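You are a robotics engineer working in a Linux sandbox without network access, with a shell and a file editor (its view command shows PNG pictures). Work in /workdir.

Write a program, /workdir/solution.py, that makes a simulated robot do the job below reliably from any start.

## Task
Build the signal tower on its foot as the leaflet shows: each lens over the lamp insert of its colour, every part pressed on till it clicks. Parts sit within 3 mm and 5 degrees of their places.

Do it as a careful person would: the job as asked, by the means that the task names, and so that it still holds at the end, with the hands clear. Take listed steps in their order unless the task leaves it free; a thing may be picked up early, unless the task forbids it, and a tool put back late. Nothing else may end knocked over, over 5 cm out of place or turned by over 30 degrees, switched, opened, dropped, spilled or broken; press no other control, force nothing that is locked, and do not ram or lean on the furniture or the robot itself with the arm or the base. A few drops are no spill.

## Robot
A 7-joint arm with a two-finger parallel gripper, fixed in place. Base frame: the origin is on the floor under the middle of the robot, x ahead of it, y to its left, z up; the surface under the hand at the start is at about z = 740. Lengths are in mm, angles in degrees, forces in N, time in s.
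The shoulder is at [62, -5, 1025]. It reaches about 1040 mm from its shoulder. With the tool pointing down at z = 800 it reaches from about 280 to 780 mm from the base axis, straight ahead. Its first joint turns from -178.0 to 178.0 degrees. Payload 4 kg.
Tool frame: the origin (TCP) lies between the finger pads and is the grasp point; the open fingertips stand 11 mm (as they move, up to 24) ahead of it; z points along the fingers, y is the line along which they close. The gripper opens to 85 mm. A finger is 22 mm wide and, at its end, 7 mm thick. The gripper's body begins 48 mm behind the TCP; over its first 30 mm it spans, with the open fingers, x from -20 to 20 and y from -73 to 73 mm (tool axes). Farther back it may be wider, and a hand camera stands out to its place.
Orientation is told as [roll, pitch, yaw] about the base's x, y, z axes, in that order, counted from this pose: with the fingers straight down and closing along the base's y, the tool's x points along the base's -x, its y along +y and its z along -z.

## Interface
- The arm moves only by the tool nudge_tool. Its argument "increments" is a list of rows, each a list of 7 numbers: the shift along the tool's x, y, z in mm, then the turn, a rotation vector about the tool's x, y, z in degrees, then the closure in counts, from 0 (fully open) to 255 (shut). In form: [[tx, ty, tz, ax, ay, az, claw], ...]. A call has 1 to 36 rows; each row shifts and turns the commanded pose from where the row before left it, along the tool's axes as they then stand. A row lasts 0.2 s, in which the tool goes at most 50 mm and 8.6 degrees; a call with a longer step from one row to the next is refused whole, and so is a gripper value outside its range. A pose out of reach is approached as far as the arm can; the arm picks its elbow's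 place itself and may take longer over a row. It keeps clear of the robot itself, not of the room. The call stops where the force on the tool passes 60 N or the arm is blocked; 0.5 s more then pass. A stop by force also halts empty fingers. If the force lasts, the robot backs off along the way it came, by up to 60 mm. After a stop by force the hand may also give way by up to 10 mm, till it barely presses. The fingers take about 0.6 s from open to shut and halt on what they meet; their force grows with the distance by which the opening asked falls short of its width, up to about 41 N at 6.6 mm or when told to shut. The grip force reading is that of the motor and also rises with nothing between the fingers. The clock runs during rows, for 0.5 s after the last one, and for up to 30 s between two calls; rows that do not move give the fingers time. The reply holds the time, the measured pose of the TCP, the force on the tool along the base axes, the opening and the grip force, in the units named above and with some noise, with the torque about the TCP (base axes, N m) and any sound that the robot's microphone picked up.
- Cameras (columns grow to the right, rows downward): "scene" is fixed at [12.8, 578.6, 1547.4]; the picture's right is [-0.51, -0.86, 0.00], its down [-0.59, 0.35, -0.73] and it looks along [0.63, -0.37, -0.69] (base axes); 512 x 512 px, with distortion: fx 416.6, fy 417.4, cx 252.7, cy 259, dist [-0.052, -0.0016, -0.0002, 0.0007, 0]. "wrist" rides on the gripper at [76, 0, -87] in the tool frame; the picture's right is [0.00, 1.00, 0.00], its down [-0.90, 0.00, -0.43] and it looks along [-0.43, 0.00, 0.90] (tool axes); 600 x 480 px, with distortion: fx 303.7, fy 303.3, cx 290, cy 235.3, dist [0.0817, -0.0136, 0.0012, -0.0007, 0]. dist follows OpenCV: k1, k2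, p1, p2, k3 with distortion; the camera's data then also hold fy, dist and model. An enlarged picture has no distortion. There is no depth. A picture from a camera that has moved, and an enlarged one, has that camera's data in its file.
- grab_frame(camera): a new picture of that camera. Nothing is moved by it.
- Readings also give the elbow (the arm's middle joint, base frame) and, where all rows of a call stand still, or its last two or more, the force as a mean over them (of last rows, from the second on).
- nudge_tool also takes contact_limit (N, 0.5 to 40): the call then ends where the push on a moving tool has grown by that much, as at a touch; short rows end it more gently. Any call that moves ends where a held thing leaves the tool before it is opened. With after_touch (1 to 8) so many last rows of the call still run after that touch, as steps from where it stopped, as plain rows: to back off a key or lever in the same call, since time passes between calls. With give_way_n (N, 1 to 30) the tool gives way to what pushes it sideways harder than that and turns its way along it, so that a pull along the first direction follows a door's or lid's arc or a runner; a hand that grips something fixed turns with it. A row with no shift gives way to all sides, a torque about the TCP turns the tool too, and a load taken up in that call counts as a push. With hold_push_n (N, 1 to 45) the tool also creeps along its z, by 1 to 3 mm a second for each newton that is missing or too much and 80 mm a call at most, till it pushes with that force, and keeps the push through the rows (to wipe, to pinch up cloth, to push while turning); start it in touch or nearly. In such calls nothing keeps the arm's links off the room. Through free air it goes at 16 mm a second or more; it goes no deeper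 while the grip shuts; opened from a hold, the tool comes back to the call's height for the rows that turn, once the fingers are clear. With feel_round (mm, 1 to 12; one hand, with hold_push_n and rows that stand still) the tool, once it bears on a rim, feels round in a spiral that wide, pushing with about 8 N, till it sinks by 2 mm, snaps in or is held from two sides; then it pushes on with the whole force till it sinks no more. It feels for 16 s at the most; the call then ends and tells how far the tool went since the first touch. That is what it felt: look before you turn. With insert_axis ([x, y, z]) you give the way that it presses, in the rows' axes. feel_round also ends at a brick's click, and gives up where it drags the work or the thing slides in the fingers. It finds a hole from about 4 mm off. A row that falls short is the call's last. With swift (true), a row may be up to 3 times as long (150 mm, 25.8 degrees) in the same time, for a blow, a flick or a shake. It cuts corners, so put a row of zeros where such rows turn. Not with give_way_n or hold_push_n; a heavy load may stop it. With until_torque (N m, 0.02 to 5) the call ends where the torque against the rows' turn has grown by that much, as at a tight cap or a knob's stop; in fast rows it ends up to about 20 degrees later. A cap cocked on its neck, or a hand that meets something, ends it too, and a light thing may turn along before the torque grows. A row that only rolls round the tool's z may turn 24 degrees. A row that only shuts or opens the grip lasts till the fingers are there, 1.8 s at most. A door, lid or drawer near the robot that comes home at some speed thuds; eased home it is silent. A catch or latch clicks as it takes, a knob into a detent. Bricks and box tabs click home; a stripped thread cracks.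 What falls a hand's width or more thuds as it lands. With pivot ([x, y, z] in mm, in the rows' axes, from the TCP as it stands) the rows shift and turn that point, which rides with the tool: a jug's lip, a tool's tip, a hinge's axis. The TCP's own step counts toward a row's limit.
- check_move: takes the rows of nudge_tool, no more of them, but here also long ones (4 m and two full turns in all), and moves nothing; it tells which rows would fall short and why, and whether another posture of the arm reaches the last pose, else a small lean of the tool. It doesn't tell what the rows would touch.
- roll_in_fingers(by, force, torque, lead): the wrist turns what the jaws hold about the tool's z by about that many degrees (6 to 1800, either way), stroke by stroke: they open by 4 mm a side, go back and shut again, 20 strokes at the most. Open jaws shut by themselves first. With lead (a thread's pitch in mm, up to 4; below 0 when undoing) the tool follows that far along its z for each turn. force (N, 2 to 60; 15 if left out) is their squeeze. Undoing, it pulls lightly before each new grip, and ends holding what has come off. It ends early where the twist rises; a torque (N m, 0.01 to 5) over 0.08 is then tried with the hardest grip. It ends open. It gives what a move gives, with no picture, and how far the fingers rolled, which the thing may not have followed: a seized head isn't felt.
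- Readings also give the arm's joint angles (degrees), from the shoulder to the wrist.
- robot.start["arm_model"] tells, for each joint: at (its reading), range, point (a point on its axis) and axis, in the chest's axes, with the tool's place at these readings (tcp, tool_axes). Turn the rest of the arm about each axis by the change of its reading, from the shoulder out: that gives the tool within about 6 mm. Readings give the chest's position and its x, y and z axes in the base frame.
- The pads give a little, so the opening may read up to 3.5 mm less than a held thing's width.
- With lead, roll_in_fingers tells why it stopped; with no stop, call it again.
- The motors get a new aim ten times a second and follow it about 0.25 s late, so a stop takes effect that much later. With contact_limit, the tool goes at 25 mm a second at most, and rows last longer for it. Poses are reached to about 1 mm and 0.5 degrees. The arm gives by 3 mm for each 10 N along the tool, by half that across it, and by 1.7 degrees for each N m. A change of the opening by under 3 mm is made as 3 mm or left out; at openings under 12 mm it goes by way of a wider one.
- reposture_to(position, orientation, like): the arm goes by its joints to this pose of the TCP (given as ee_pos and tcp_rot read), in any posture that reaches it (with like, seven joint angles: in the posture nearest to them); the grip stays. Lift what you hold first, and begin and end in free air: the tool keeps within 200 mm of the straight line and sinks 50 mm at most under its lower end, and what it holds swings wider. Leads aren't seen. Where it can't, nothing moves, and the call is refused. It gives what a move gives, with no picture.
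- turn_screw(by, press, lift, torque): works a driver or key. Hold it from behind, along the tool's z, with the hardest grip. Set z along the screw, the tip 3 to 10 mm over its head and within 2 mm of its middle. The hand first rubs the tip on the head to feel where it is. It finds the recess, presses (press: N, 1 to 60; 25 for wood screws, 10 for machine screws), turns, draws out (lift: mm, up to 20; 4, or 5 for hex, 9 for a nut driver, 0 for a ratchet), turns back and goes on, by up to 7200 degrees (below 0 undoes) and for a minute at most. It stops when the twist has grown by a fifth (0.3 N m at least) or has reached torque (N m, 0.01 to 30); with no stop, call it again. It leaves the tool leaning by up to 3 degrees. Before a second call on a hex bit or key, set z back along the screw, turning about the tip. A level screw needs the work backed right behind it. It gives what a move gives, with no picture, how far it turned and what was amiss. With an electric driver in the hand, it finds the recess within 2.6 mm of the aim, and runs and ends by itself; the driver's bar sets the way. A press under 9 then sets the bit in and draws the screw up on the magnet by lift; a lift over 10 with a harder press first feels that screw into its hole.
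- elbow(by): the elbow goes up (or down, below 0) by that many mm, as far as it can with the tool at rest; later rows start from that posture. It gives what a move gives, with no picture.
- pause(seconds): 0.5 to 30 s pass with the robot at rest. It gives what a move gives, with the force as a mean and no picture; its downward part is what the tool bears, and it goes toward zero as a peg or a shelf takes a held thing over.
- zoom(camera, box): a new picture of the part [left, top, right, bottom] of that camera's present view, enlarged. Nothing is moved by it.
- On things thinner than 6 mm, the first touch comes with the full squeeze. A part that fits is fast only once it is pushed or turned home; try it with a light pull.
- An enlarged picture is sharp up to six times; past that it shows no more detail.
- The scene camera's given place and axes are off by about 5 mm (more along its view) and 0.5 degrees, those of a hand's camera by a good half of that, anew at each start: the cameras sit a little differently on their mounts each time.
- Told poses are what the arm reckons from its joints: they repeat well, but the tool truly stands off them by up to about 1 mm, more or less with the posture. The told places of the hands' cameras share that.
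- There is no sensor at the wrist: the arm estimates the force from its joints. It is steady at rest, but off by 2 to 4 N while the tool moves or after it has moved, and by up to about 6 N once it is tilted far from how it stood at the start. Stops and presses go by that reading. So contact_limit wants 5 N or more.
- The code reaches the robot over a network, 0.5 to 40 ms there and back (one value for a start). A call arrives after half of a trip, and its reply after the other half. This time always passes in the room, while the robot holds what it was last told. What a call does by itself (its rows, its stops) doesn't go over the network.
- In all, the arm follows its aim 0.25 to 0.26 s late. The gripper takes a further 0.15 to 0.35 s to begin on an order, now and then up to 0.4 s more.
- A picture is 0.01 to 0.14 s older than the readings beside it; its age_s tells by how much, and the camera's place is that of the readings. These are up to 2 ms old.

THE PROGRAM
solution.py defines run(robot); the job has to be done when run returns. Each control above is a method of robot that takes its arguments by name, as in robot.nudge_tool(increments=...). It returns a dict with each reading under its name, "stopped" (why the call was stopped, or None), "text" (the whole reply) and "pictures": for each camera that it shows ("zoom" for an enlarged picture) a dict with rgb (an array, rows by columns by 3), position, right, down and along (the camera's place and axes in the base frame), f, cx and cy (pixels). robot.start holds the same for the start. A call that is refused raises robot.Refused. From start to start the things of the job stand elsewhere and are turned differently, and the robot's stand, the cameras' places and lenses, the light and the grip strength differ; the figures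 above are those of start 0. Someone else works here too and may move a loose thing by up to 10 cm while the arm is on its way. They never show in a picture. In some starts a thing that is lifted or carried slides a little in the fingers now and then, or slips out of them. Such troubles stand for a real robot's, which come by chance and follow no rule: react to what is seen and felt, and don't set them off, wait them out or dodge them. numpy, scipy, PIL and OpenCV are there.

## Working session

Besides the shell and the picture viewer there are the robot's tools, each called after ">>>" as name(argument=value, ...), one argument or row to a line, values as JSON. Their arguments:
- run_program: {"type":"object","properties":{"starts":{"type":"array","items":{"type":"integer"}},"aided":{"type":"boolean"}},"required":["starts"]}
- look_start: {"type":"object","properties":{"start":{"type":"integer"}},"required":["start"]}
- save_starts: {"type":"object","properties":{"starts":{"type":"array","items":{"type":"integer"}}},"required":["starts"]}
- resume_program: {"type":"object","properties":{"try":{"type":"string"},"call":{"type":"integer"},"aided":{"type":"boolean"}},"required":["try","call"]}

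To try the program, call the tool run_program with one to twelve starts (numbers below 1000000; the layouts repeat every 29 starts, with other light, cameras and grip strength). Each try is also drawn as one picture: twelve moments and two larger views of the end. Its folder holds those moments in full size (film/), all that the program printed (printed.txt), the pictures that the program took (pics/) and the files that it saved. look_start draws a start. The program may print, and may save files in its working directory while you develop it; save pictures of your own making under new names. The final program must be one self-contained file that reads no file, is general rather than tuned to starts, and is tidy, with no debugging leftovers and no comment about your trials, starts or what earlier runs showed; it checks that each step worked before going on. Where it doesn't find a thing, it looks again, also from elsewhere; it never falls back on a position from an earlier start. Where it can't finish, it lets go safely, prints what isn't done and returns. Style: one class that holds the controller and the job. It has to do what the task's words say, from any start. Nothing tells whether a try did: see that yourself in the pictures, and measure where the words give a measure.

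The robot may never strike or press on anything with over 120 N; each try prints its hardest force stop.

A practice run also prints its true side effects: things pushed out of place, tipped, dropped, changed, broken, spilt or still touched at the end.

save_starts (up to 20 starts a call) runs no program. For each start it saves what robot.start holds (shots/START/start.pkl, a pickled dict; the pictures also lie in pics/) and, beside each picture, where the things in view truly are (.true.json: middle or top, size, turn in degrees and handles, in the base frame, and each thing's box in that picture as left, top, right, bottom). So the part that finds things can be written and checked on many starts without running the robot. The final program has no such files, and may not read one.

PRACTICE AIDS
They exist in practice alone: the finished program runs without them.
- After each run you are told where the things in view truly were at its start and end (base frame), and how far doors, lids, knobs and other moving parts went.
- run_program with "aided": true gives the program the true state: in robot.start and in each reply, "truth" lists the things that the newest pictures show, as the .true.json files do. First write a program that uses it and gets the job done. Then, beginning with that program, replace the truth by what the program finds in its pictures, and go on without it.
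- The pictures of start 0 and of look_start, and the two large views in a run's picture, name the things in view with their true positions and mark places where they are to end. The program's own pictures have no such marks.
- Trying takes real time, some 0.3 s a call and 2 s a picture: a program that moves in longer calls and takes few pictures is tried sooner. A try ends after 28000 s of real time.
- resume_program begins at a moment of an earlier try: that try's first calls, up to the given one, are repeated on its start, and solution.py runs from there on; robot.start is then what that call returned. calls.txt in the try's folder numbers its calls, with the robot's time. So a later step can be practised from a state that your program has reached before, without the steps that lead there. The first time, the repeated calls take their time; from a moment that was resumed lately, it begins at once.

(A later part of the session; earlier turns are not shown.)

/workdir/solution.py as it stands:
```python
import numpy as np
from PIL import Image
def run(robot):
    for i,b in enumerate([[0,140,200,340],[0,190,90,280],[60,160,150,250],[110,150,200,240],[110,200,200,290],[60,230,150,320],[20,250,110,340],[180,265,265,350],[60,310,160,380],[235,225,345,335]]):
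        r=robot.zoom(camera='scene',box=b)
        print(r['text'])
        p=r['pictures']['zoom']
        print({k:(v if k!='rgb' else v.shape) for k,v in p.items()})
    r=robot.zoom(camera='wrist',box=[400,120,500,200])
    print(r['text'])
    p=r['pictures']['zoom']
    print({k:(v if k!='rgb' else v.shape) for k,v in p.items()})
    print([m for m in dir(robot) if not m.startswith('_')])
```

View /workdir/tmp/sc24.png

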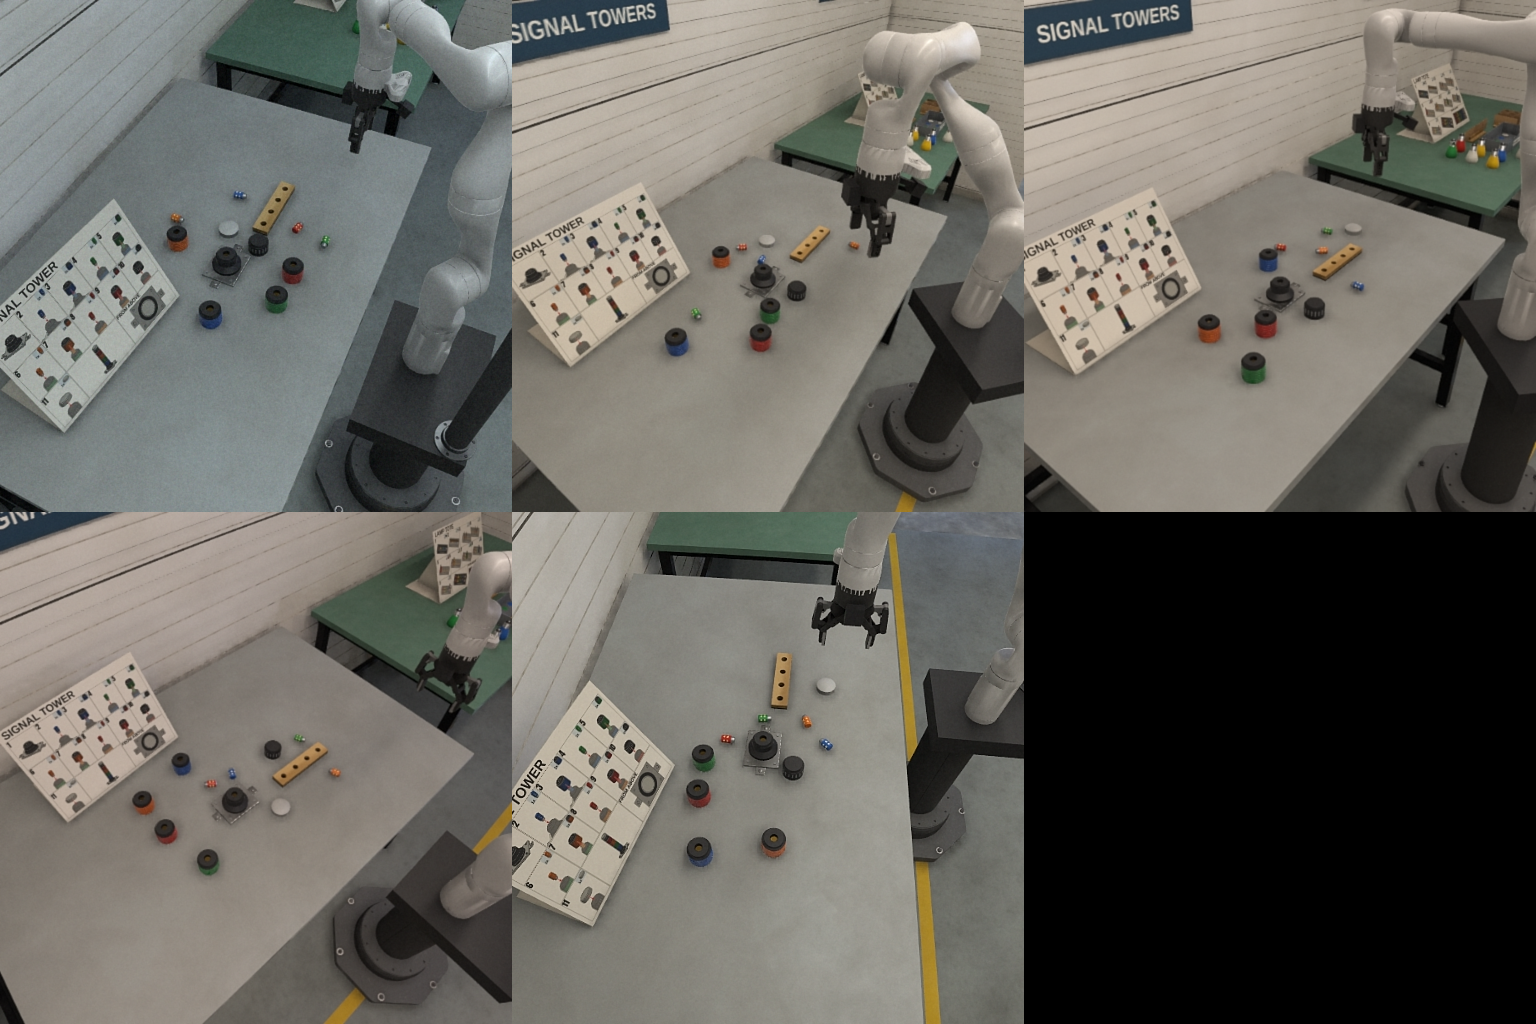

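```bash
cd /workdir; ls -R runs/003_start0; cat runs/003_start0/calls.txt; python3 -c "
from PIL import Image
import glob
fs=sorted(glob.glob('runs/003_start0/pics/*zoom*.png'))
print(fs)
im=Image.new('RGB',(1536,1024))
for i,f in enumerate(fs[1:7]): im.paste(Image.open(f),((i%3)*512,(i//3)*512))
im.save('tmp/a.png')
im=Image.new('RGB',(1224,1024))
for i,f in enumerate(fs[7:]): im.paste(Image.open(f),((i%2)*600,(i//2)*512))
im.save('tmp/b.png')
"
```

```text
runs/003_start0:
calls.txt
film
film.png
pics
printed.txt
solution.py

runs/003_start0/film:
00_0s.png
01_0s.png
02_0s.png
03_0s.png
04_0s.png
05_0s.png
06_0s.png
07_0s.png
08_0s.png
09_0s.png
10_0s.png
11_0s.png

runs/003_start0/pics:
000_scene.json
000_scene.png
000_wrist.json
000_wrist.png
001_zoom.json
001_zoom.png
002_zoom.json
002_zoom.png
003_zoom.json
003_zoom.png
004_zoom.json
004_zoom.png
005_zoom.json
005_zoom.png
006_zoom.json
006_zoom.png
007_zoom.json
007_zoom.png
008_zoom.json
008_zoom.png
009_zoom.json
009_zoom.png
010_zoom.json
010_zoom.png
011_zoom.json
011_zoom.png
1 0.0 s zoom
2 0.1 s zoom
3 0.1 s zoom
4 0.1 s zoom
5 0.2 s zoom
6 0.2 s zoom
7 0.2 s zoom
8 0.2 s zoom
9 0.3 s zoom
10 0.3 s zoom
11 0.3 s zoom
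['runs/003_start0/pics/001_zoom.png', 'runs/003_start0/pics/002_zoom.png', 'runs/003_start0/pics/003_zoom.png', 'runs/003_start0/pics/004_zoom.png', 'runs/003_start0/pics/005_zoom.png', 'runs/003_start0/pics/006_zoom.png', 'runs/003_start0/pics/007_zoom.png', 'runs/003_start0/pics/008_zoom.png', 'runs/003_start0/pics/009_zoom.png', 'runs/003_start0/pics/010_zoom.png', 'runs/003_start0/pics/011_zoom.png']
```

View /workdir/tmp/a.png

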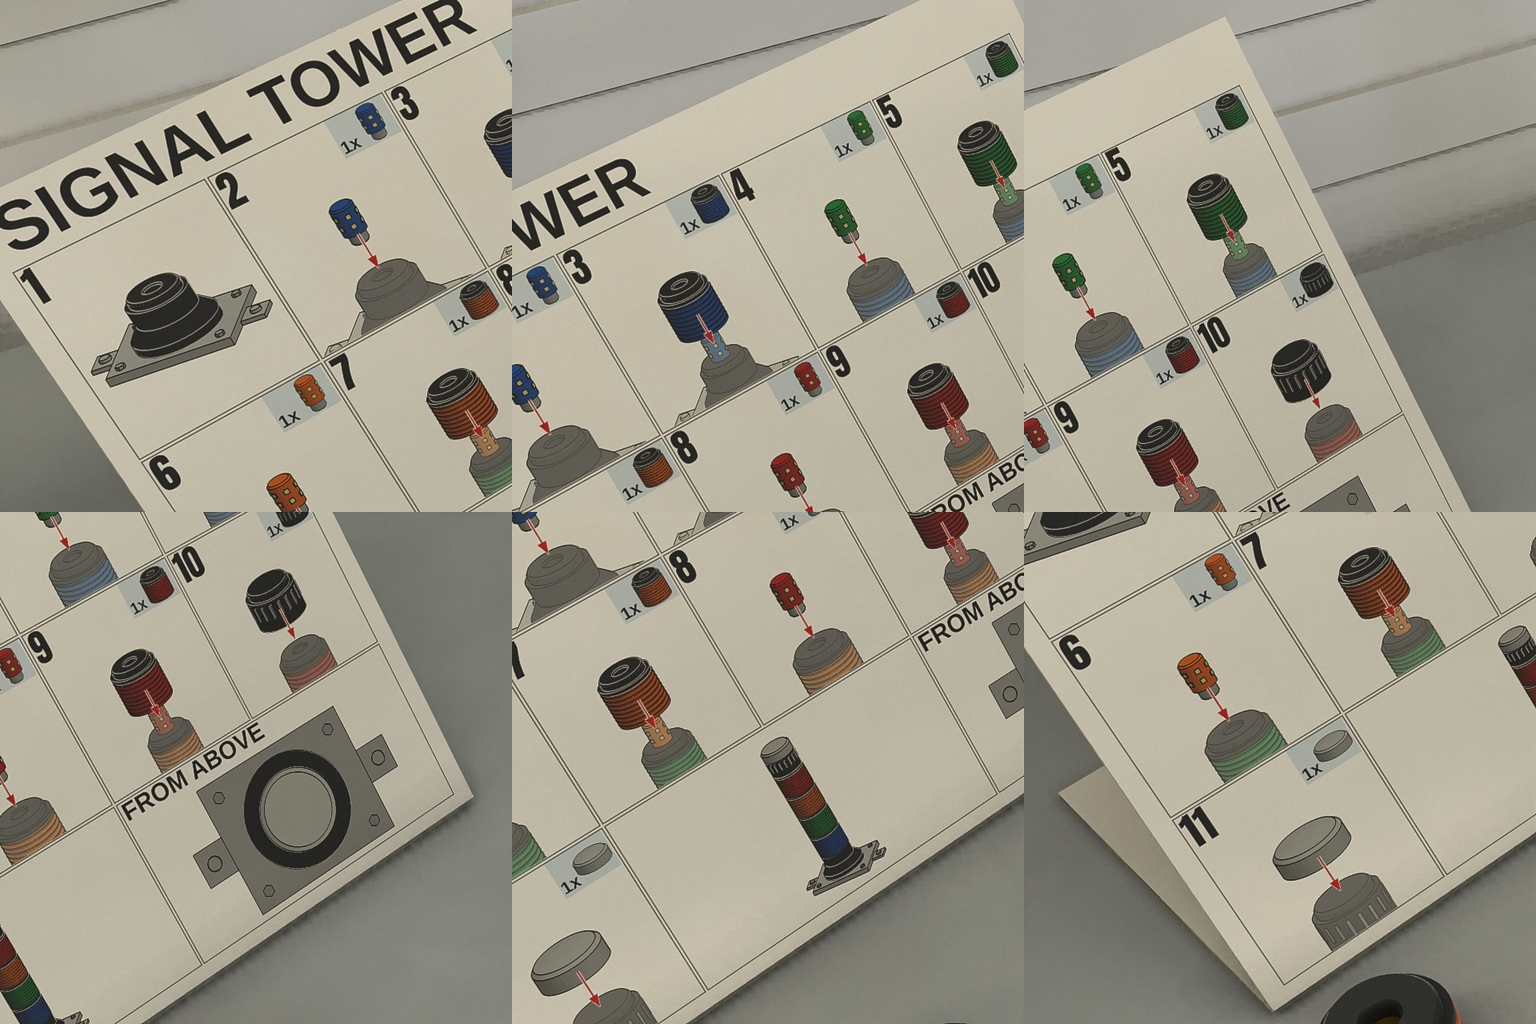

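View /workdir/tmp/b.png

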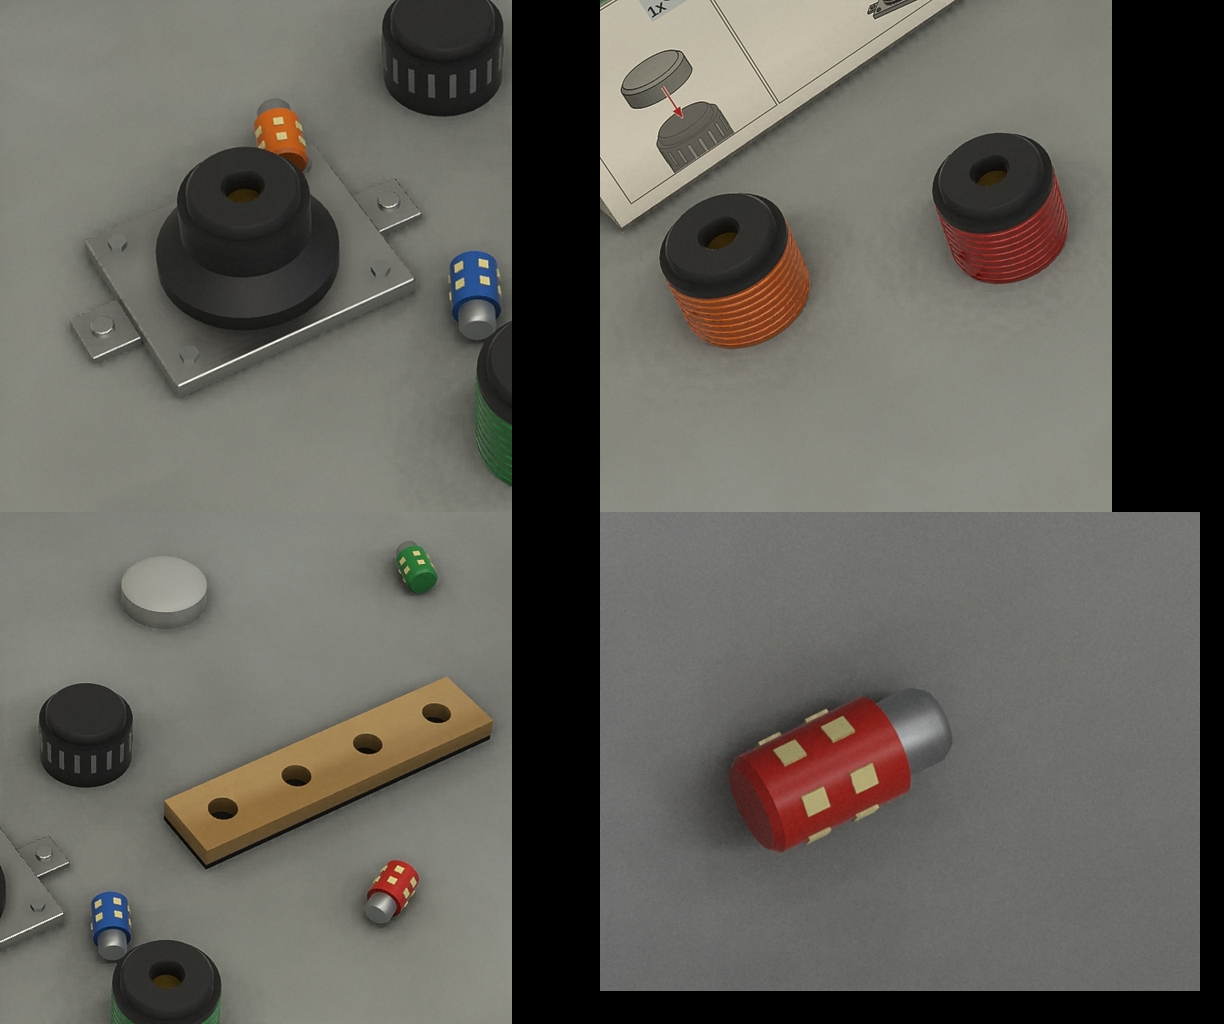

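```bash
cd /workdir; cat > base.py <<'EOF'
import numpy as np, cv2, time
from scipy.spatial.transform import Rotation as Rot
R0=np.diag([-1.,1,-1])
def unit(v):
    v=np.asarray(v,float); return v/np.linalg.norm(v)
def rot(axis,deg): return Rot.from_rotvec(unit(axis)*np.radians(deg)).as_matrix()
def project(p,X):
    d=np.asarray(X,float)-p['position']
    x=d@p['right']/(d@p['along']); y=d@p['down']/(d@p['along'])
    if 'dist' in p:
        k1,k2,p1,p2,k3=p['dist']; r2=x*x+y*y; k=1+k1*r2+k2*r2*r2
        x,y=x*k+2*p1*x*y+p2*(r2+2*x*x), y*k+p1*(r2+2*y*y)+2*p2*x*y
    return np.stack([p['f']*x+p['cx'],p.get('fy',p['f'])*y+p['cy']],-1)
class B:
    def __init__(s,robot):
        s.r=robot; s.claw=0; s.note(robot.start); s.cam=dict(robot.start['pictures'])
    def note(s,r):
        s.last=r
        if 'ee_pos' in r:
            s.p=np.array(r['ee_pos'],float); s.R=Rot.from_euler('xyz',r['tcp_rot'],degrees=True).as_matrix()@R0
        return r
    def rows(s,p,R,step=40,astep=7,n=None):
        rv=Rot.from_matrix(s.R.T@R).as_rotvec()
        n=n or int(max(1,np.ceil(np.linalg.norm(p-s.p)/step),np.ceil(np.degrees(np.linalg.norm(rv))/astep)))
        out=[];Rk=s.R
        for k in range(n):
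            out.append([*(Rk.T@(p-s.p)/n),*np.degrees(rv/n),s.claw]); Rk=Rk@Rot.from_rotvec(rv/n).as_matrix()
        return [[float(x) for x in r] for r in out]
    def go(s,p,R=None,step=40,astep=7,still=0,**kw):
        p=np.array(p,float); R=s.R if R is None else R
        rows=s.rows(p,R,step,astep)+[[0,0,0,0,0,0,s.claw]]*still
        for i in range(0,len(rows),36):
            r=s.note(s.r.nudge_tool(increments=rows[i:i+36],**kw))
        print('go',np.round(p,1),'err',np.round(s.p-p,1),np.round(np.degrees(Rot.from_matrix(R.T@s.R).as_rotvec()),2),'F',r['force'],'w',r['grip_width'],'q',r['joint angles'],r['stopped'],r['time_s'])
        return r
    def grip(s,c):
        s.claw=c; r=s.note(s.r.nudge_tool(increments=[[0,0,0,0,0,0,c]]))
        print('grip',c,r['grip_width'],r['grasp_force'],r['time_s']); return r
    def zoom_at(s,cam,X,half):
        if cam=='wrist':
            p=s.r.grab_frame(camera='wrist')['pictures']['wrist']
        else: p=s.cam['scene']
        u,v=project(p,X); h=half*p['f']/((np.array(X)-p['position'])@p['along'])
        H,W=p['rgb'].shape[:2]
        return s.r.zoom(camera=cam,box=[float(max(0,u-h)),float(max(0,v-h)),float(min(W,u+h)),float(min(H,v+h))])['pictures']['zoom']
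EOF
cat > t1.py <<'EOF'
def run(robot):
    b=B(robot)
    r=b.go([560,200,960],R0); print(r['text']); print(r.keys(), r['pictures'].keys())
    r=b.go([560,200,960],R0)
    b.zoom_at('scene',b.p+[0,0,90],150)
    b.go([560,200,960],rot([0,0,1],-30)@R0)
    b.zoom_at('scene',b.p+[0,0,90],150)
    r=robot.check_move(increments=b.rows(b.p,rot([0,0,1],90)@R0,n=4)); print(r)
    r=robot.check_move(increments=b.rows(b.p,rot([0,0,1],-150)@R0,n=4)); print(r)
    r=robot.check_move(increments=b.rows(b.p+[400,0,0],R0,n=4)); print(r)
    r=b.go([560,200,960],rot([0,0,1],-120)@R0)
    b.zoom_at('scene',b.p+[0,0,90],150)
    for c in [60,120,180,220,255,0]:
        r=b.grip(c); print(r['text'])
        b.zoom_at('scene',b.p+[0,0,40],90)
        robot.grab_frame(camera='wrist')
    r=robot.reposture_to(position=[620,310,900],orientation=[0,0,0]); b.note(r); print(r['text'])
    b.zoom_at('wrist',[635,310,790],70)
    b.go([560,310,880],R0)
    b.zoom_at('wrist',[635,310,790],70)
EOF
cat base.py t1.py > solution.py
```

```text
(no output)
```

>>> run_program(
  starts=[0],
)

```text
start 0: the program ran to its end; ended at 29 s after 34 calls; force stops 0; side effects: none; picture: runs/004_start0/film.png
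truly, at the start (base frame, mm): blue lamp insert middle [573.0, 230.0, 750.0], turned -118.0 degrees; blue tower lens middle [495.0, 408.0, 765.0], turned 66.0 degrees; green lamp insert middle [730.0, -92.0, 750.0], turned -19.0 degrees; green tower lens middle [506.0, 239.0, 765.0], turned -67.0 degrees; orange lamp insert middle [686.0, 261.0, 758.0], turned -108.0 degrees; orange tower lens middle [679.0, 625.0, 765.0], turned -111.0 degrees; red lamp insert middle [517.0, 89.0, 750.0], turned 118.0 degrees; red tower lens middle [652.0, 510.0, 765.0], turned -79.0 degrees; black tower buzzer middle [699.0, 171.0, 758.0], turned 99.0 degrees; grey tower cap middle [792.0, 59.0, 749.0], turned -37.0 degrees; insert holder middle [610.0, 60.0, 748.0], turned -90.0 degrees
truly, at the end (base frame, mm): blue lamp insert middle [573.0, 230.0, 750.0], turned -118.0 degrees; blue tower lens middle [495.0, 408.0, 765.0], turned 66.0 degrees; green lamp insert middle [730.0, -92.0, 750.0], turned -19.0 degrees; green tower lens middle [506.0, 239.0, 765.0], turned -67.0 degrees; orange lamp insert middle [686.0, 261.0, 758.0], turned -108.0 degrees; orange tower lens middle [679.0, 625.0, 765.0], turned -111.0 degrees; red lamp insert middle [517.0, 89.0, 750.0], turned 118.0 degrees; red tower lens middle [652.0, 510.0, 765.0], turned -79.0 degrees; black tower buzzer middle [699.0, 171.0, 758.0], turned 99.0 degrees; grey tower cap middle [792.0, 59.0, 749.0], turned -37.0 degrees; insert holder middle [610.0, 60.0, 748.0], turned -90.0 degrees; signal tower leaflet middle [903.0, 498.0, 873.0], turned -72.0 degrees
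ints allow a turn about the tool's z of: [0.0, -360.0]
chest position: [-0.1, 0.1, 1025.0]
chest axes: [[1.0, 0.0, 0.0], [0.0, 1.0, 0.0], [0.0, 0.0, 1.0]]
grip 180 25.2 0.1 10.6
time_s: 10.6
ee_pos: [558.6, 198.3, 959.2]
tcp_rot: [0.2, 0.0, -22.6]
force: [-1.5, 0.9, -0.8]
mean force: [-1.57, 0.87, -0.84]
moment: [-0.07, -0.31, 0.22]
grip_width: 25.2
grasp_force: 0.1
joint angles: [54.8, 74.8, 115.1, 76.1, -80.1, 117.4, -175.5]
elbow: [306.8, 324.9, 1129.9]
joints allow a turn about the tool's z of: [0.0, -360.0]
chest position: [-0.1, 0.1, 1025.0]
chest axes: [[1.0, 0.0, 0.0], [0.0, 1.0, 0.0], [0.0, 0.0, 1.0]]
grip 220 11.2 0.0 11.8
time_s: 11.8
ee_pos: [558.6, 198.3, 959.2]
tcp_rot: [0.2, 0.0, -22.6]
force: [-1.5, 0.9, -0.9]
mean force: [-1.56, 0.88, -0.85]
moment: [-0.04, -0.32, 0.22]
grip_width: 11.2
grasp_force: 0.0
joint angles: [54.8, 74.8, 115.1, 76.1, -80.1, 117.4, -175.5]
elbow: [306.8, 324.9, 1129.9]
joints allow a turn about the tool's z of: [0.0, -360.0]
chest position: [-0.1, 0.1, 1025.0]
chest axes: [[1.0, 0.0, 0.0], [0.0, 1.0, 0.0], [0.0, 0.0, 1.0]]
grip 255 0.0 30.8 12.9
time_s: 12.9
ee_pos: [558.6, 198.3, 959.2]
tcp_rot: [0.2, 0.0, -22.6]
force: [-1.5, 0.9, -0.8]
mean force: [-1.55, 0.87, -0.84]
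moment: [-0.03, -0.31, 0.22]
grip_width: 0.0
grasp_force: 30.8
joint angles: [54.8, 74.8, 115.1, 76.1, -80.1, 117.4, -175.5]
elbow: [306.8, 324.9, 1129.9]
joints allow a turn about the tool's z of: [0.0, -360.0]
chest position: [-0.1, 0.1, 1025.0]
chest axes: [[1.0, 0.0, 0.0], [0.0, 1.0, 0.0], [0.0, 0.0, 1.0]]
grip 0 85.3 0.0 14.7
time_s: 14.7
ee_pos: [558.6, 198.3, 959.2]
tcp_rot: [0.2, 0.0, -22.6]
force: [-1.6, 0.9, -0.9]
mean force: [-1.57, 0.89, -0.83]
moment: [-0.05, -0.33, 0.23]
grip_width: 85.3
grasp_force: 0.0
joint angles: [54.8, 74.8, 115.1, 76.1, -80.1, 117.4, -175.5]
elbow: [306.8, 324.9, 1129.9]
joints allow a turn about the tool's z of: [0.0, -360.0]
chest position: [-0.1, 0.1, 1025.0]
chest axes: [[1.0, 0.0, 0.0], [0.0, 1.0, 0.0], [0.0, 0.0, 1.0]]
time_s: 27.6
ee_pos: [619.7, 309.8, 900.0]
tcp_rot: [-0.2, -0.1, -0.1]
force: [-0.6, -1.2, -0.7]
moment: [0.12, -0.11, -0.05]
grip_width: 85.3
grasp_force: 0.1
joint angles: [12.8, 60.2, -49.8, 49.6, -138.0, -84.0, -48.7]
elbow: [415.1, 73.1, 1238.0]
chest position: [-0.1, 0.1, 1025.0]
chest axes: [[1.0, 0.0, 0.0], [0.0, 1.0, 0.0], [0.0, 0.0, 1.0]]
go [560. 310. 880.] err [-0.2 -0.4  0.7] [-0.4 -0.   0.1] F [-0.9, 0.1, -1.1] w 85.3 q [9.4, 55.3, -51.0, 67.6, -138.8, -74.5, -57.5] None 28.7
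```

```bash
cd /workdir; head -c 4500 runs/004_start0/printed.txt; ls runs/004_start0/pics | grep png | tr '\n' ' '; cat > mont.py <<'EOF'
import sys,glob
from PIL import Image, ImageDraw
def mont(fs,out,cols=3,w=512,h=None):
    ims=[Image.open(f).convert('RGB') for f in fs]
    h=h or w
    rows=(len(ims)+cols-1)//cols
    im=Image.new('RGB',(cols*w,rows*h))
    for i,(f,x) in enumerate(zip(fs,ims)):
        x.thumbnail((w,h)); ImageDraw.Draw(x).text((3,3),f.split('/')[-1],fill=(255,255,0)); im.paste(x,((i%cols)*w,(i//cols)*h))
    im.save(out)
if __name__=='__main__':
    mont(sys.argv[4:],sys.argv[1],int(sys.argv[2]),int(sys.argv[3]))
EOF
python3 mont.py tmp/a.png 4 400 runs/004_start0/pics/*zoom.png
```

```text
go [560. 200. 960.] err [ 0.  -0.3 -0.2] [0. 0. 0.] F [-2.0, 0.0, -0.6] w 85.3 q [50.9, 43.5, 57.7, 75.2, -36.2, 80.2, -174.8] None 2.9
time_s: 2.9
ee_pos: [560.0, 199.7, 959.8]
tcp_rot: [0.0, 0.0, 0.0]
force: [-2.0, 0.0, -0.6]
moment: [-0.23, -0.38, 0.0]
grip_width: 85.3
grasp_force: 0.1
joint angles: [50.9, 43.5, 57.7, 75.2, -36.2, 80.2, -174.8]
elbow: [252.0, 222.1, 1326.1]
joints allow a turn about the tool's z of: [10.0, -360.0]
chest position: [-0.1, 0.1, 1025.0]
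chest axes: [[1.0, 0.0, 0.0], [0.0, 1.0, 0.0], [0.0, 0.0, 1.0]]
dict_keys(['stopped', 'text', 'time_s', 'ee_pos', 'tcp_rot', 'force', 'moment', 'grip_width', 'grasp_force', 'joint angles', 'elbow', "joints allow a turn about the tool's z of", 'chest position', 'chest axes', 'pictures']) dict_keys([])
go [560. 200. 960.] err [ 0.1 -0.3 -0.1] [0. 0. 0.] F [-2.1, 0.0, -0.5] w 85.3 q [50.9, 43.5, 57.7, 75.2, -36.2, 80.2, -174.8] None 4.4
go [560. 200. 960.] err [-1.  -1.  -1.1] [-0.11 -0.09 -8.  ] F [-1.8, 0.9, -1.0] w 85.3 q [54.8, 74.9, 115.1, 75.9, -80.2, 117.4, -175.2] None 6.2
{'stopped': None, 'text': 'every row is in reach', 'every row is in reach': '', 'pictures': {}}
{'stopped': None, 'text': 'would fall short: row 1, 2, 3, 4 (row 1: joint 6, 7 at its end (1 is at the shoulder); short by 1.0 mm and 32.0 degrees; another posture of the arm reaches the last pose)', 'would fall short': 'row 1, 2, 3, 4 (row 1: joint 6, 7 at its end (1 is at the shoulder); short by 1.0 mm and 32.0 degrees; another posture of the arm reaches the last pose)', 'pictures': {}}
{'stopped': None, 'text': 'would fall short: row 1, 2, 3, 4 (row 1: joint 6, 7 at its end (1 is at the shoulder); short by 89.0 mm and 5.0 degrees; no clear posture reaches the last pose from here)', 'would fall short': 'row 1, 2, 3, 4 (row 1: joint 6, 7 at its end (1 is at the shoulder); short by 89.0 mm and 5.0 degrees; no clear posture reaches the last pose from here)', 'pictures': {}}
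go [560. 200. 960.] err [-1.4 -1.7 -0.9] [ -0.15   0.17 -97.4 ] F [-1.5, 0.9, -0.8] w 85.3 q [54.8, 74.8, 115.1, 76.1, -80.1, 117.4, -175.5] None 7.0
grip 60 65.2 0.0 8.0
time_s: 8.0
ee_pos: [558.6, 198.3, 959.2]
tcp_rot: [0.2, 0.0, -22.6]
force: [-1.6, 1.0, -0.8]
mean force: [-1.57, 0.87, -0.84]
moment: [-0.06, -0.31, 0.21]
grip_width: 65.2
grasp_force: 0.0
joint angles: [54.8, 74.8, 115.1, 76.1, -80.1, 117.4, -175.5]
elbow: [306.8, 324.9, 1129.9]
joints allow a turn about the tool's z of: [0.0, -360.0]
chest position: [-0.1, 0.1, 1025.0]
chest axes: [[1.0, 0.0, 0.0], [0.0, 1.0, 0.0], [0.0, 0.0, 1.0]]
grip 120 45.2 0.1 9.2
time_s: 9.2
ee_pos: [558.6, 198.3, 959.2]
tcp_rot: [0.2, 0.0, -22.6]
force: [-1.5, 0.9, -0.9]
mean force: [-1.55, 0.87, -0.84]
moment: [-0.02, -0.33, 0.21]
grip_width: 45.2
grasp_force: 0.1
joint angles: [54.8, 74.8, 115.1, 76.1, -80.1, 117.4, -175.5]
elbow: [306.8, 324.9, 1129.9]
joints allow a turn about the tool's z of: [0.0, -360.0]
chest position: [-0.1, 0.1, 1025.0]
chest axes: [[1.0, 0.0, 0.0], [0.0, 1.0, 0.0], [0.0, 0.0, 1.0]]
grip 180 25.2 0.1 10.6
time_s: 10.6
ee_pos: [558.6, 198.3, 959.2]
tcp_rot: [0.2, 0.0, -22.6]
force: [-1.5, 0.9, -0.8]
mean force: [-1.57, 0.87, -0.84]
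moment: [-0.07, -0.31, 0.22]
grip_width: 25.2
grasp_force: 0.1
joint angles: [54.8, 74.8, 115.1, 76.1, -80.1, 117.4, -175.5]
elbow: [306.8, 324.9, 1129.9]
joints allow a turn about the tool's z of: [0.0, -360.0]
chest position: [-0.1, 0.1, 1025.0]
chest axes: [[1.0, 0.0, 0.0], [0.0, 1.0, 0.0], [0.0, 0.0, 1.0]]
grip 220 11.2 0.0 11.8
time_s: 11.8
ee_pos: [558.6, 198.3, 959.2]
tcp_rot: [0.2, 0.0, -22.6]
force: [-1.5, 0.9, -0.9]
mean force: [-1.56, 0.88, -0.85]
moment: [-0.04, -0.32, 0.22]
grip_width: 11.2
grasp_force: 0.0
joint angles: [54.8, 74.8, 115.1, 76.1, -80.1, 117.4, -175.5]
elbow: [306.8, 324.9, 1129.9]
joints allow a turn about the tool's z of: [0.0, -360.0]
chest position: [-0.1, 0.1, 1025.0]
chest axes: [[1.0, 0.0, 0.0], [0.0, 1.0, 0.0], [0.0, 0.0, 1.0]]
grip 255 0.0 30.8 12.9
time_s: 12.9
ee_pos: [558.6, 198.3, 959.2]
tcp_rot: [0.2, 0.0, -22.6]
force: [-1.5, 0.9, -0.8]
mean force: [-1.55, 0.87, -0.84]
moment: [-0.03, -0.31, 0.22]
grip_width: 0.0
grasp_force: 30.8
joint angles: [54.8, 74.8, 115.1, 76.1, -80.1, 117.4, -175.5]
elbow: [306.8, 324.9, 1129.9]
joints allow a turn about the tool's z of: [0.0, -360.0]
chest position: [-0.1, 0.1, 1025.0]
chest axes: [[1.0, 0.0, 0.0], [0.0, 1.0, 0.0], [0.0, 0.0, 1.0]]
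grip 0 85.3 0.0 14.7
time_s: 14.7
ee_pos: [558.6, 198.3, 959.2]
tcp_rot: [0.2, 0.0, -22.6]
force: [-1000_scene.png 000_wrist.png 003_zoom.png 006_zoom.png 011_zoom.png 013_zoom.png 014_wrist.png 016_zoom.png 017_wrist.png 019_zoom.png 020_wrist.png 023_zoom.png 024_wrist.png 026_zoom.png 027_wrist.png 029_zoom.png 030_wrist.png 033_wrist.png 034_zoom.png 036_wrist.png 037_zoom.png 
```

View /workdir/tmp/a.png

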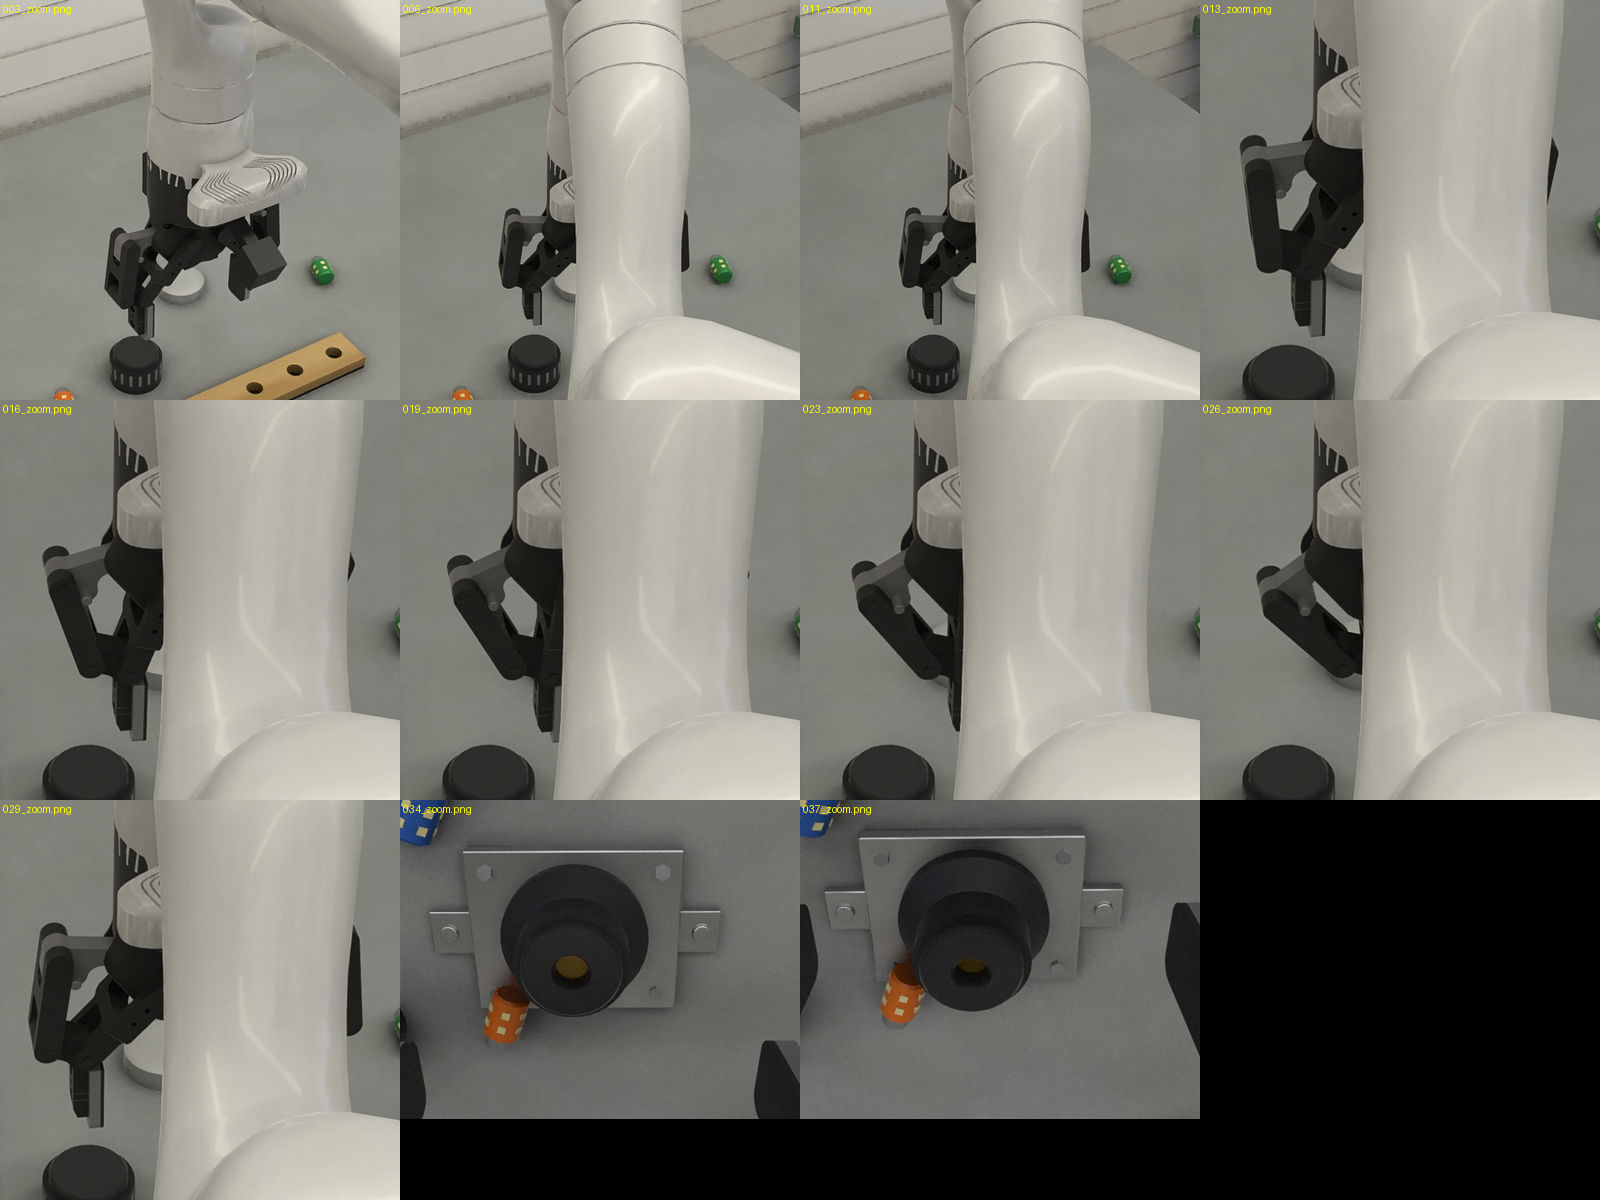

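```bash
cd /workdir; cat > k0.py <<'EOF'
import pickle,numpy as np
from scipy.spatial.transform import Rotation as Rot
np.set_printoptions(precision=3,suppress=True)
for s in [0,5,27]:
    st=pickle.load(open(f'shots/{s}/start.pkl','rb')); m=st['arm_model']
    R=np.eye(3);t=np.zeros(3);P=[];A=[]
    for q,p,a in zip(m['at'],m['point'],m['axis']):
        p=R@np.array(p)+t;a=R@np.array(a);a/=np.linalg.norm(a)
        P.append(p);A.append(a)
        Q=Rot.from_rotvec(-a*np.radians(q)).as_matrix()
        R=Q@R;t=Q@(t-p)+p
    print(np.c_[P,A]); print(R@np.array(m['tcp'])+t); print(R@np.array(m['tool_axes']).T); print(m['range'])
for s in range(29):
    st=pickle.load(open(f'shots/{s}/start.pkl','rb')); w=st['pictures']['wrist']
    R=Rot.from_euler('xyz',st['tcp_rot'],degrees=True).as_matrix()@np.diag([-1,1,-1])
    print(s,st['joint angles'],st['arm_model']['point'][0],R.T@(w['position']-st['ee_pos']),R.T@w['along'],w['f'],w['cx'],w['cy'],st['pictures']['scene']['f'])
EOF
python3 k0.py
```

```text
[[  60.       0.    -128.4      0.       0.       1.   ]
 [  59.977   -5.408    0.       0.       1.       0.   ]
 [  59.961  -11.79   210.421   -0.      -0.      -1.   ]
 [  59.941   -5.348  420.788    0.       1.       0.   ]
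 [  59.952    1.007  629.274   -0.       0.      -1.   ]
 [  60.005    1.124  735.145    0.       1.       0.   ]
 [  59.97     1.377  902.645   -0.       0.      -1.   ]]
[  59.955    1.376 1044.645]
[[-1. -0.  0.]
 [ 0. -1. -0.]
 [ 0. -0.  1.]]
[[-175.0, 175.0], [-126.0, 126.0], [-175.0, 175.0], [2.0, 145.0], [-175.0, 175.0], [-117.0, 117.0], [-175.0, 175.0]]
[[  60.       0.    -128.4      0.       0.       1.   ]
 [  60.024   -5.404    0.      -0.       1.       0.   ]
 [  59.958  -11.756  210.426    0.      -0.      -1.   ]
 [  59.946   -5.266  420.763   -0.       1.      -0.   ]
 [  59.949    1.043  629.176    0.      -0.      -1.   ]
 [  59.934    1.259  735.091   -0.       1.      -0.   ]
 [  59.886    1.401  902.491    0.      -0.      -1.   ]]
[  59.828    1.382 1044.591]
[[-1.  0. -0.]
 [-0. -1.  0.]
 [-0.  0.  1.]]
[[-175.0, 175.0], [-126.0, 126.0], [-175.0, 175.0], [2.0, 145.0], [-175.0, 175.0], [-117.0, 117.0], [-175.0, 175.0]]
[[  60.       0.    -128.4      0.       0.       1.   ]
 [  59.98    -5.385    0.       0.       1.       0.   ]
 [  59.999  -11.768  210.405   -0.      -0.      -1.   ]
 [  60.034   -5.408  420.717    0.       1.       0.   ]
 [  60.022    0.963  629.112   -0.      -0.      -1.   ]
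 [  60.049    1.193  735.039    0.       1.       0.   ]
 [  60.045    1.362  902.439   -0.      -0.      -1.   ]]
[  60.083    1.365 1044.539]
[[-1. -0.  0.]
 [ 0. -1.  0.]
 [ 0.  0.  1.]]
[[-175.0, 175.0], [-126.0, 126.0], [-175.0, 175.0], [2.0, 145.0], [-175.0, 175.0], [-117.0, 117.0], [-175.0, 175.0]]
0 [19.7, 27.6, 46.3, 86.0, -20.3, 75.1, -151.4] [60.0, 0.0, -128.4] [ 75.2  -1.1 -87.4] [-0.431  0.001  0.902] 303.7 290.0 235.3 416.6
1 [48.3, 16.3, -2.3, 90.1, 0.7, 73.6, 129.2] [60.0, 0.0, -128.4] [ 76.2   1.  -87.2] [-0.431  0.001  0.902] 303.7 290.0 235.3 387.7
2 [-42.1, 9.1, 2.4, 87.6, -0.4, 83.3, -135.5] [60.0, 0.0, -128.4] [ 76.   -0.8 -87.4] [-0.431  0.002  0.902] 303.7 290.0 235.3 499.0
3 [28.3, 21.2, -11.6, 75.1, 4.2, 84.1, 140.4] [60.0, 0.0, -128.4] [ 77.8   0.1 -87.5] [-0.43   0.     0.903] 303.7 290.0 235.3 498.5
4 [-21.4, 20.0, -52.8, 80.6, 15.8, 87.0, 149.4] [60.0, 0.0, -128.4] [ 77.098  -1.083 -87.002] [-0.43   0.001  0.903] 303.7 290.0 235.3 525.8
5 [128.7, -47.1, 84.0, 90.2, 46.9, 94.2, 137.0] [60.0, 0.0, -128.4] [ 75.448   1.    -87.232] [-0.429  0.001  0.903] 303.7 290.0 235.3 428.0
6 [-10.9, 26.0, -46.3, 79.4, 18.7, 82.4, 145.1] [60.0, 0.0, -128.4] [ 77.101   0.465 -86.9  ] [-0.431 -0.001  0.902] 303.7 290.0 235.3 500.9
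7 [52.6, 23.6, -2.8, 83.6, 1.1, 72.8, 124.4] [60.0, 0.0, -128.4] [ 76.554   0.919 -87.065] [-0.431 -0.     0.903] 303.7 290.0 235.3 494.1
8 [-7.1, 28.7, 35.9, 80.1, -16.8, 76.6, -136.5] [60.0, 0.0, -128.4] [ 76.6   1.3 -87.2] [-0.429  0.     0.903] 303.7 290.0 235.3 553.2
9 [-41.9, 27.3, -77.7, 86.2, 26.6, 87.8, 144.4] [60.0, 0.0, -128.4] [ 75.447  -0.532 -87.232] [-0.43   0.     0.903] 303.7 290.0 235.3 648.0
10 [-29.1, 24.2, -68.5, 80.1, 22.4, 90.4, 142.5] [60.0, 0.0, -128.4] [ 75.348   0.02  -87.132] [-0.43   0.     0.903] 303.7 290.0 235.3 402.7
11 [-36.9, 23.0, -65.8, 89.3, 21.1, 81.5, 149.6] [60.0, 0.0, -128.4] [ 77.6  -0.4 -87.1] [-0.431 -0.001  0.902] 303.7 290.0 235.3 521.4
12 [5.3, 24.6, -35.6, 86.9, 14.6, 73.1, 137.4] [60.0, 0.0, -128.4] [ 76.8   1.1 -87.1] [-0.431  0.     0.902] 303.7 290.0 235.3 563.8
13 [-32.2, 26.1, 16.2, 69.8, -6.8, 85.1, -132.2] [60.0, 0.0, -128.4] [ 76.001   0.493 -87.037] [-0.431 -0.     0.903] 303.7 290.0 235.3 438.8
14 [-40.2, 35.8, -89.1, 82.0, 36.0, 95.9, 135.6] [60.0, 0.0, -128.4] [ 77.    0.7 -87.1] [-0.431  0.     0.902] 303.7 290.0 235.3 544.9
15 [26.1, 27.3, -13.3, 76.8, 6.2, 76.5, 140.5] [60.0, 0.0, -128.4] [ 76.55    0.918 -86.932] [-0.43  -0.001  0.903] 303.7 290.0 235.3 583.4
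16 [41.1, 15.2, -4.0, 88.4, 1.1, 76.5, 134.8] [60.0, 0.0, -128.4] [ 75.   -0.2 -87.2] [-0.43  -0.001  0.903] 303.7 290.0 235.3 596.5
17 [123.8, -41.0, 79.8, 84.6, 41.0, 100.7, 141.9] [60.0, 0.0, -128.4] [ 77.145  -1.082 -87.437] [-0.432 -0.001  0.902] 303.7 290.0 235.3 648.0
18 [-18.0, 27.1, 28.8, 74.9, -12.8, 81.2, -133.9] [60.0, 0.0, -128.4] [ 75.3  -1.  -87.1] [-0.431 -0.001  0.902] 303.7 290.0 235.3 379.0
19 [34.1, 25.9, -5.2, 71.2, 2.3, 83.0, 140.9] [60.0, 0.0, -128.4] [ 76.1   1.4 -86.9] [-0.431 -0.001  0.902] 303.7 290.0 235.3 637.5
20 [23.6, 13.9, -14.7, 79.9, 3.5, 86.7, 141.9] [60.0, 0.0, -128.4] [ 77.1   0.4 -87.1] [-0.429  0.001  0.903] 303.7 290.0 235.3 648.0
21 [122.4, -42.2, 80.4, 95.0, 41.6, 92.6, 137.1] [60.0, 0.0, -128.4] [ 75.348   0.    -86.932] [-0.43  -0.001  0.903] 303.7 290.0 235.3 424.8
22 [-19.6, 24.0, -60.4, 90.4, 21.2, 78.1, 137.0] [60.0, 0.0, -128.4] [ 76.5   1.  -86.9] [-0.43  -0.001  0.903] 303.7 290.0 235.3 485.9
23 [53.0, 20.2, -4.0, 89.7, 1.4, 70.2, 122.8] [60.0, 0.0, -128.4] [ 76.8  -0.4 -87. ] [-0.431 -0.001  0.903] 303.7 290.0 235.3 463.2
24 [-35.7, 10.7, 8.9, 86.4, -1.7, 83.1, -135.3] [60.0, 0.0, -128.4] [ 76.1  -1.  -87. ] [-0.431 -0.     0.902] 303.7 290.0 235.3 583.6
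25 [-41.1, 35.7, -89.0, 81.9, 35.9, 96.0, 136.7] [60.0, 0.0, -128.4] [ 77.9  -0.4 -87.1] [-0.43   0.     0.903] 303.7 290.0 235.3 391.2
26 [-5.9, 13.7, 34.2, 81.5, -7.7, 87.1, -140.3] [60.0, 0.0, -128.4] [ 76.2  -1.3 -87.3] [-0.431 -0.001  0.902] 303.7 290.0 235.3 562.3
27 [-121.1, 13.3, 0.2, 89.1, 0.0, 77.6, -58.7] [60.0, 0.0, -128.4] [ 75.301   0.469 -87.2  ] [-0.43   0.     0.903] 303.7 290.0 235.3 385.4
28 [-73.7, 18.2, 2.1, 82.4, -0.6, 79.5, -104.2] [60.0, 0.0, -128.4] [ 77.2   0.6 -87.2] [-0.428 -0.001  0.904] 303.7 290.0 235.3 446.9
```

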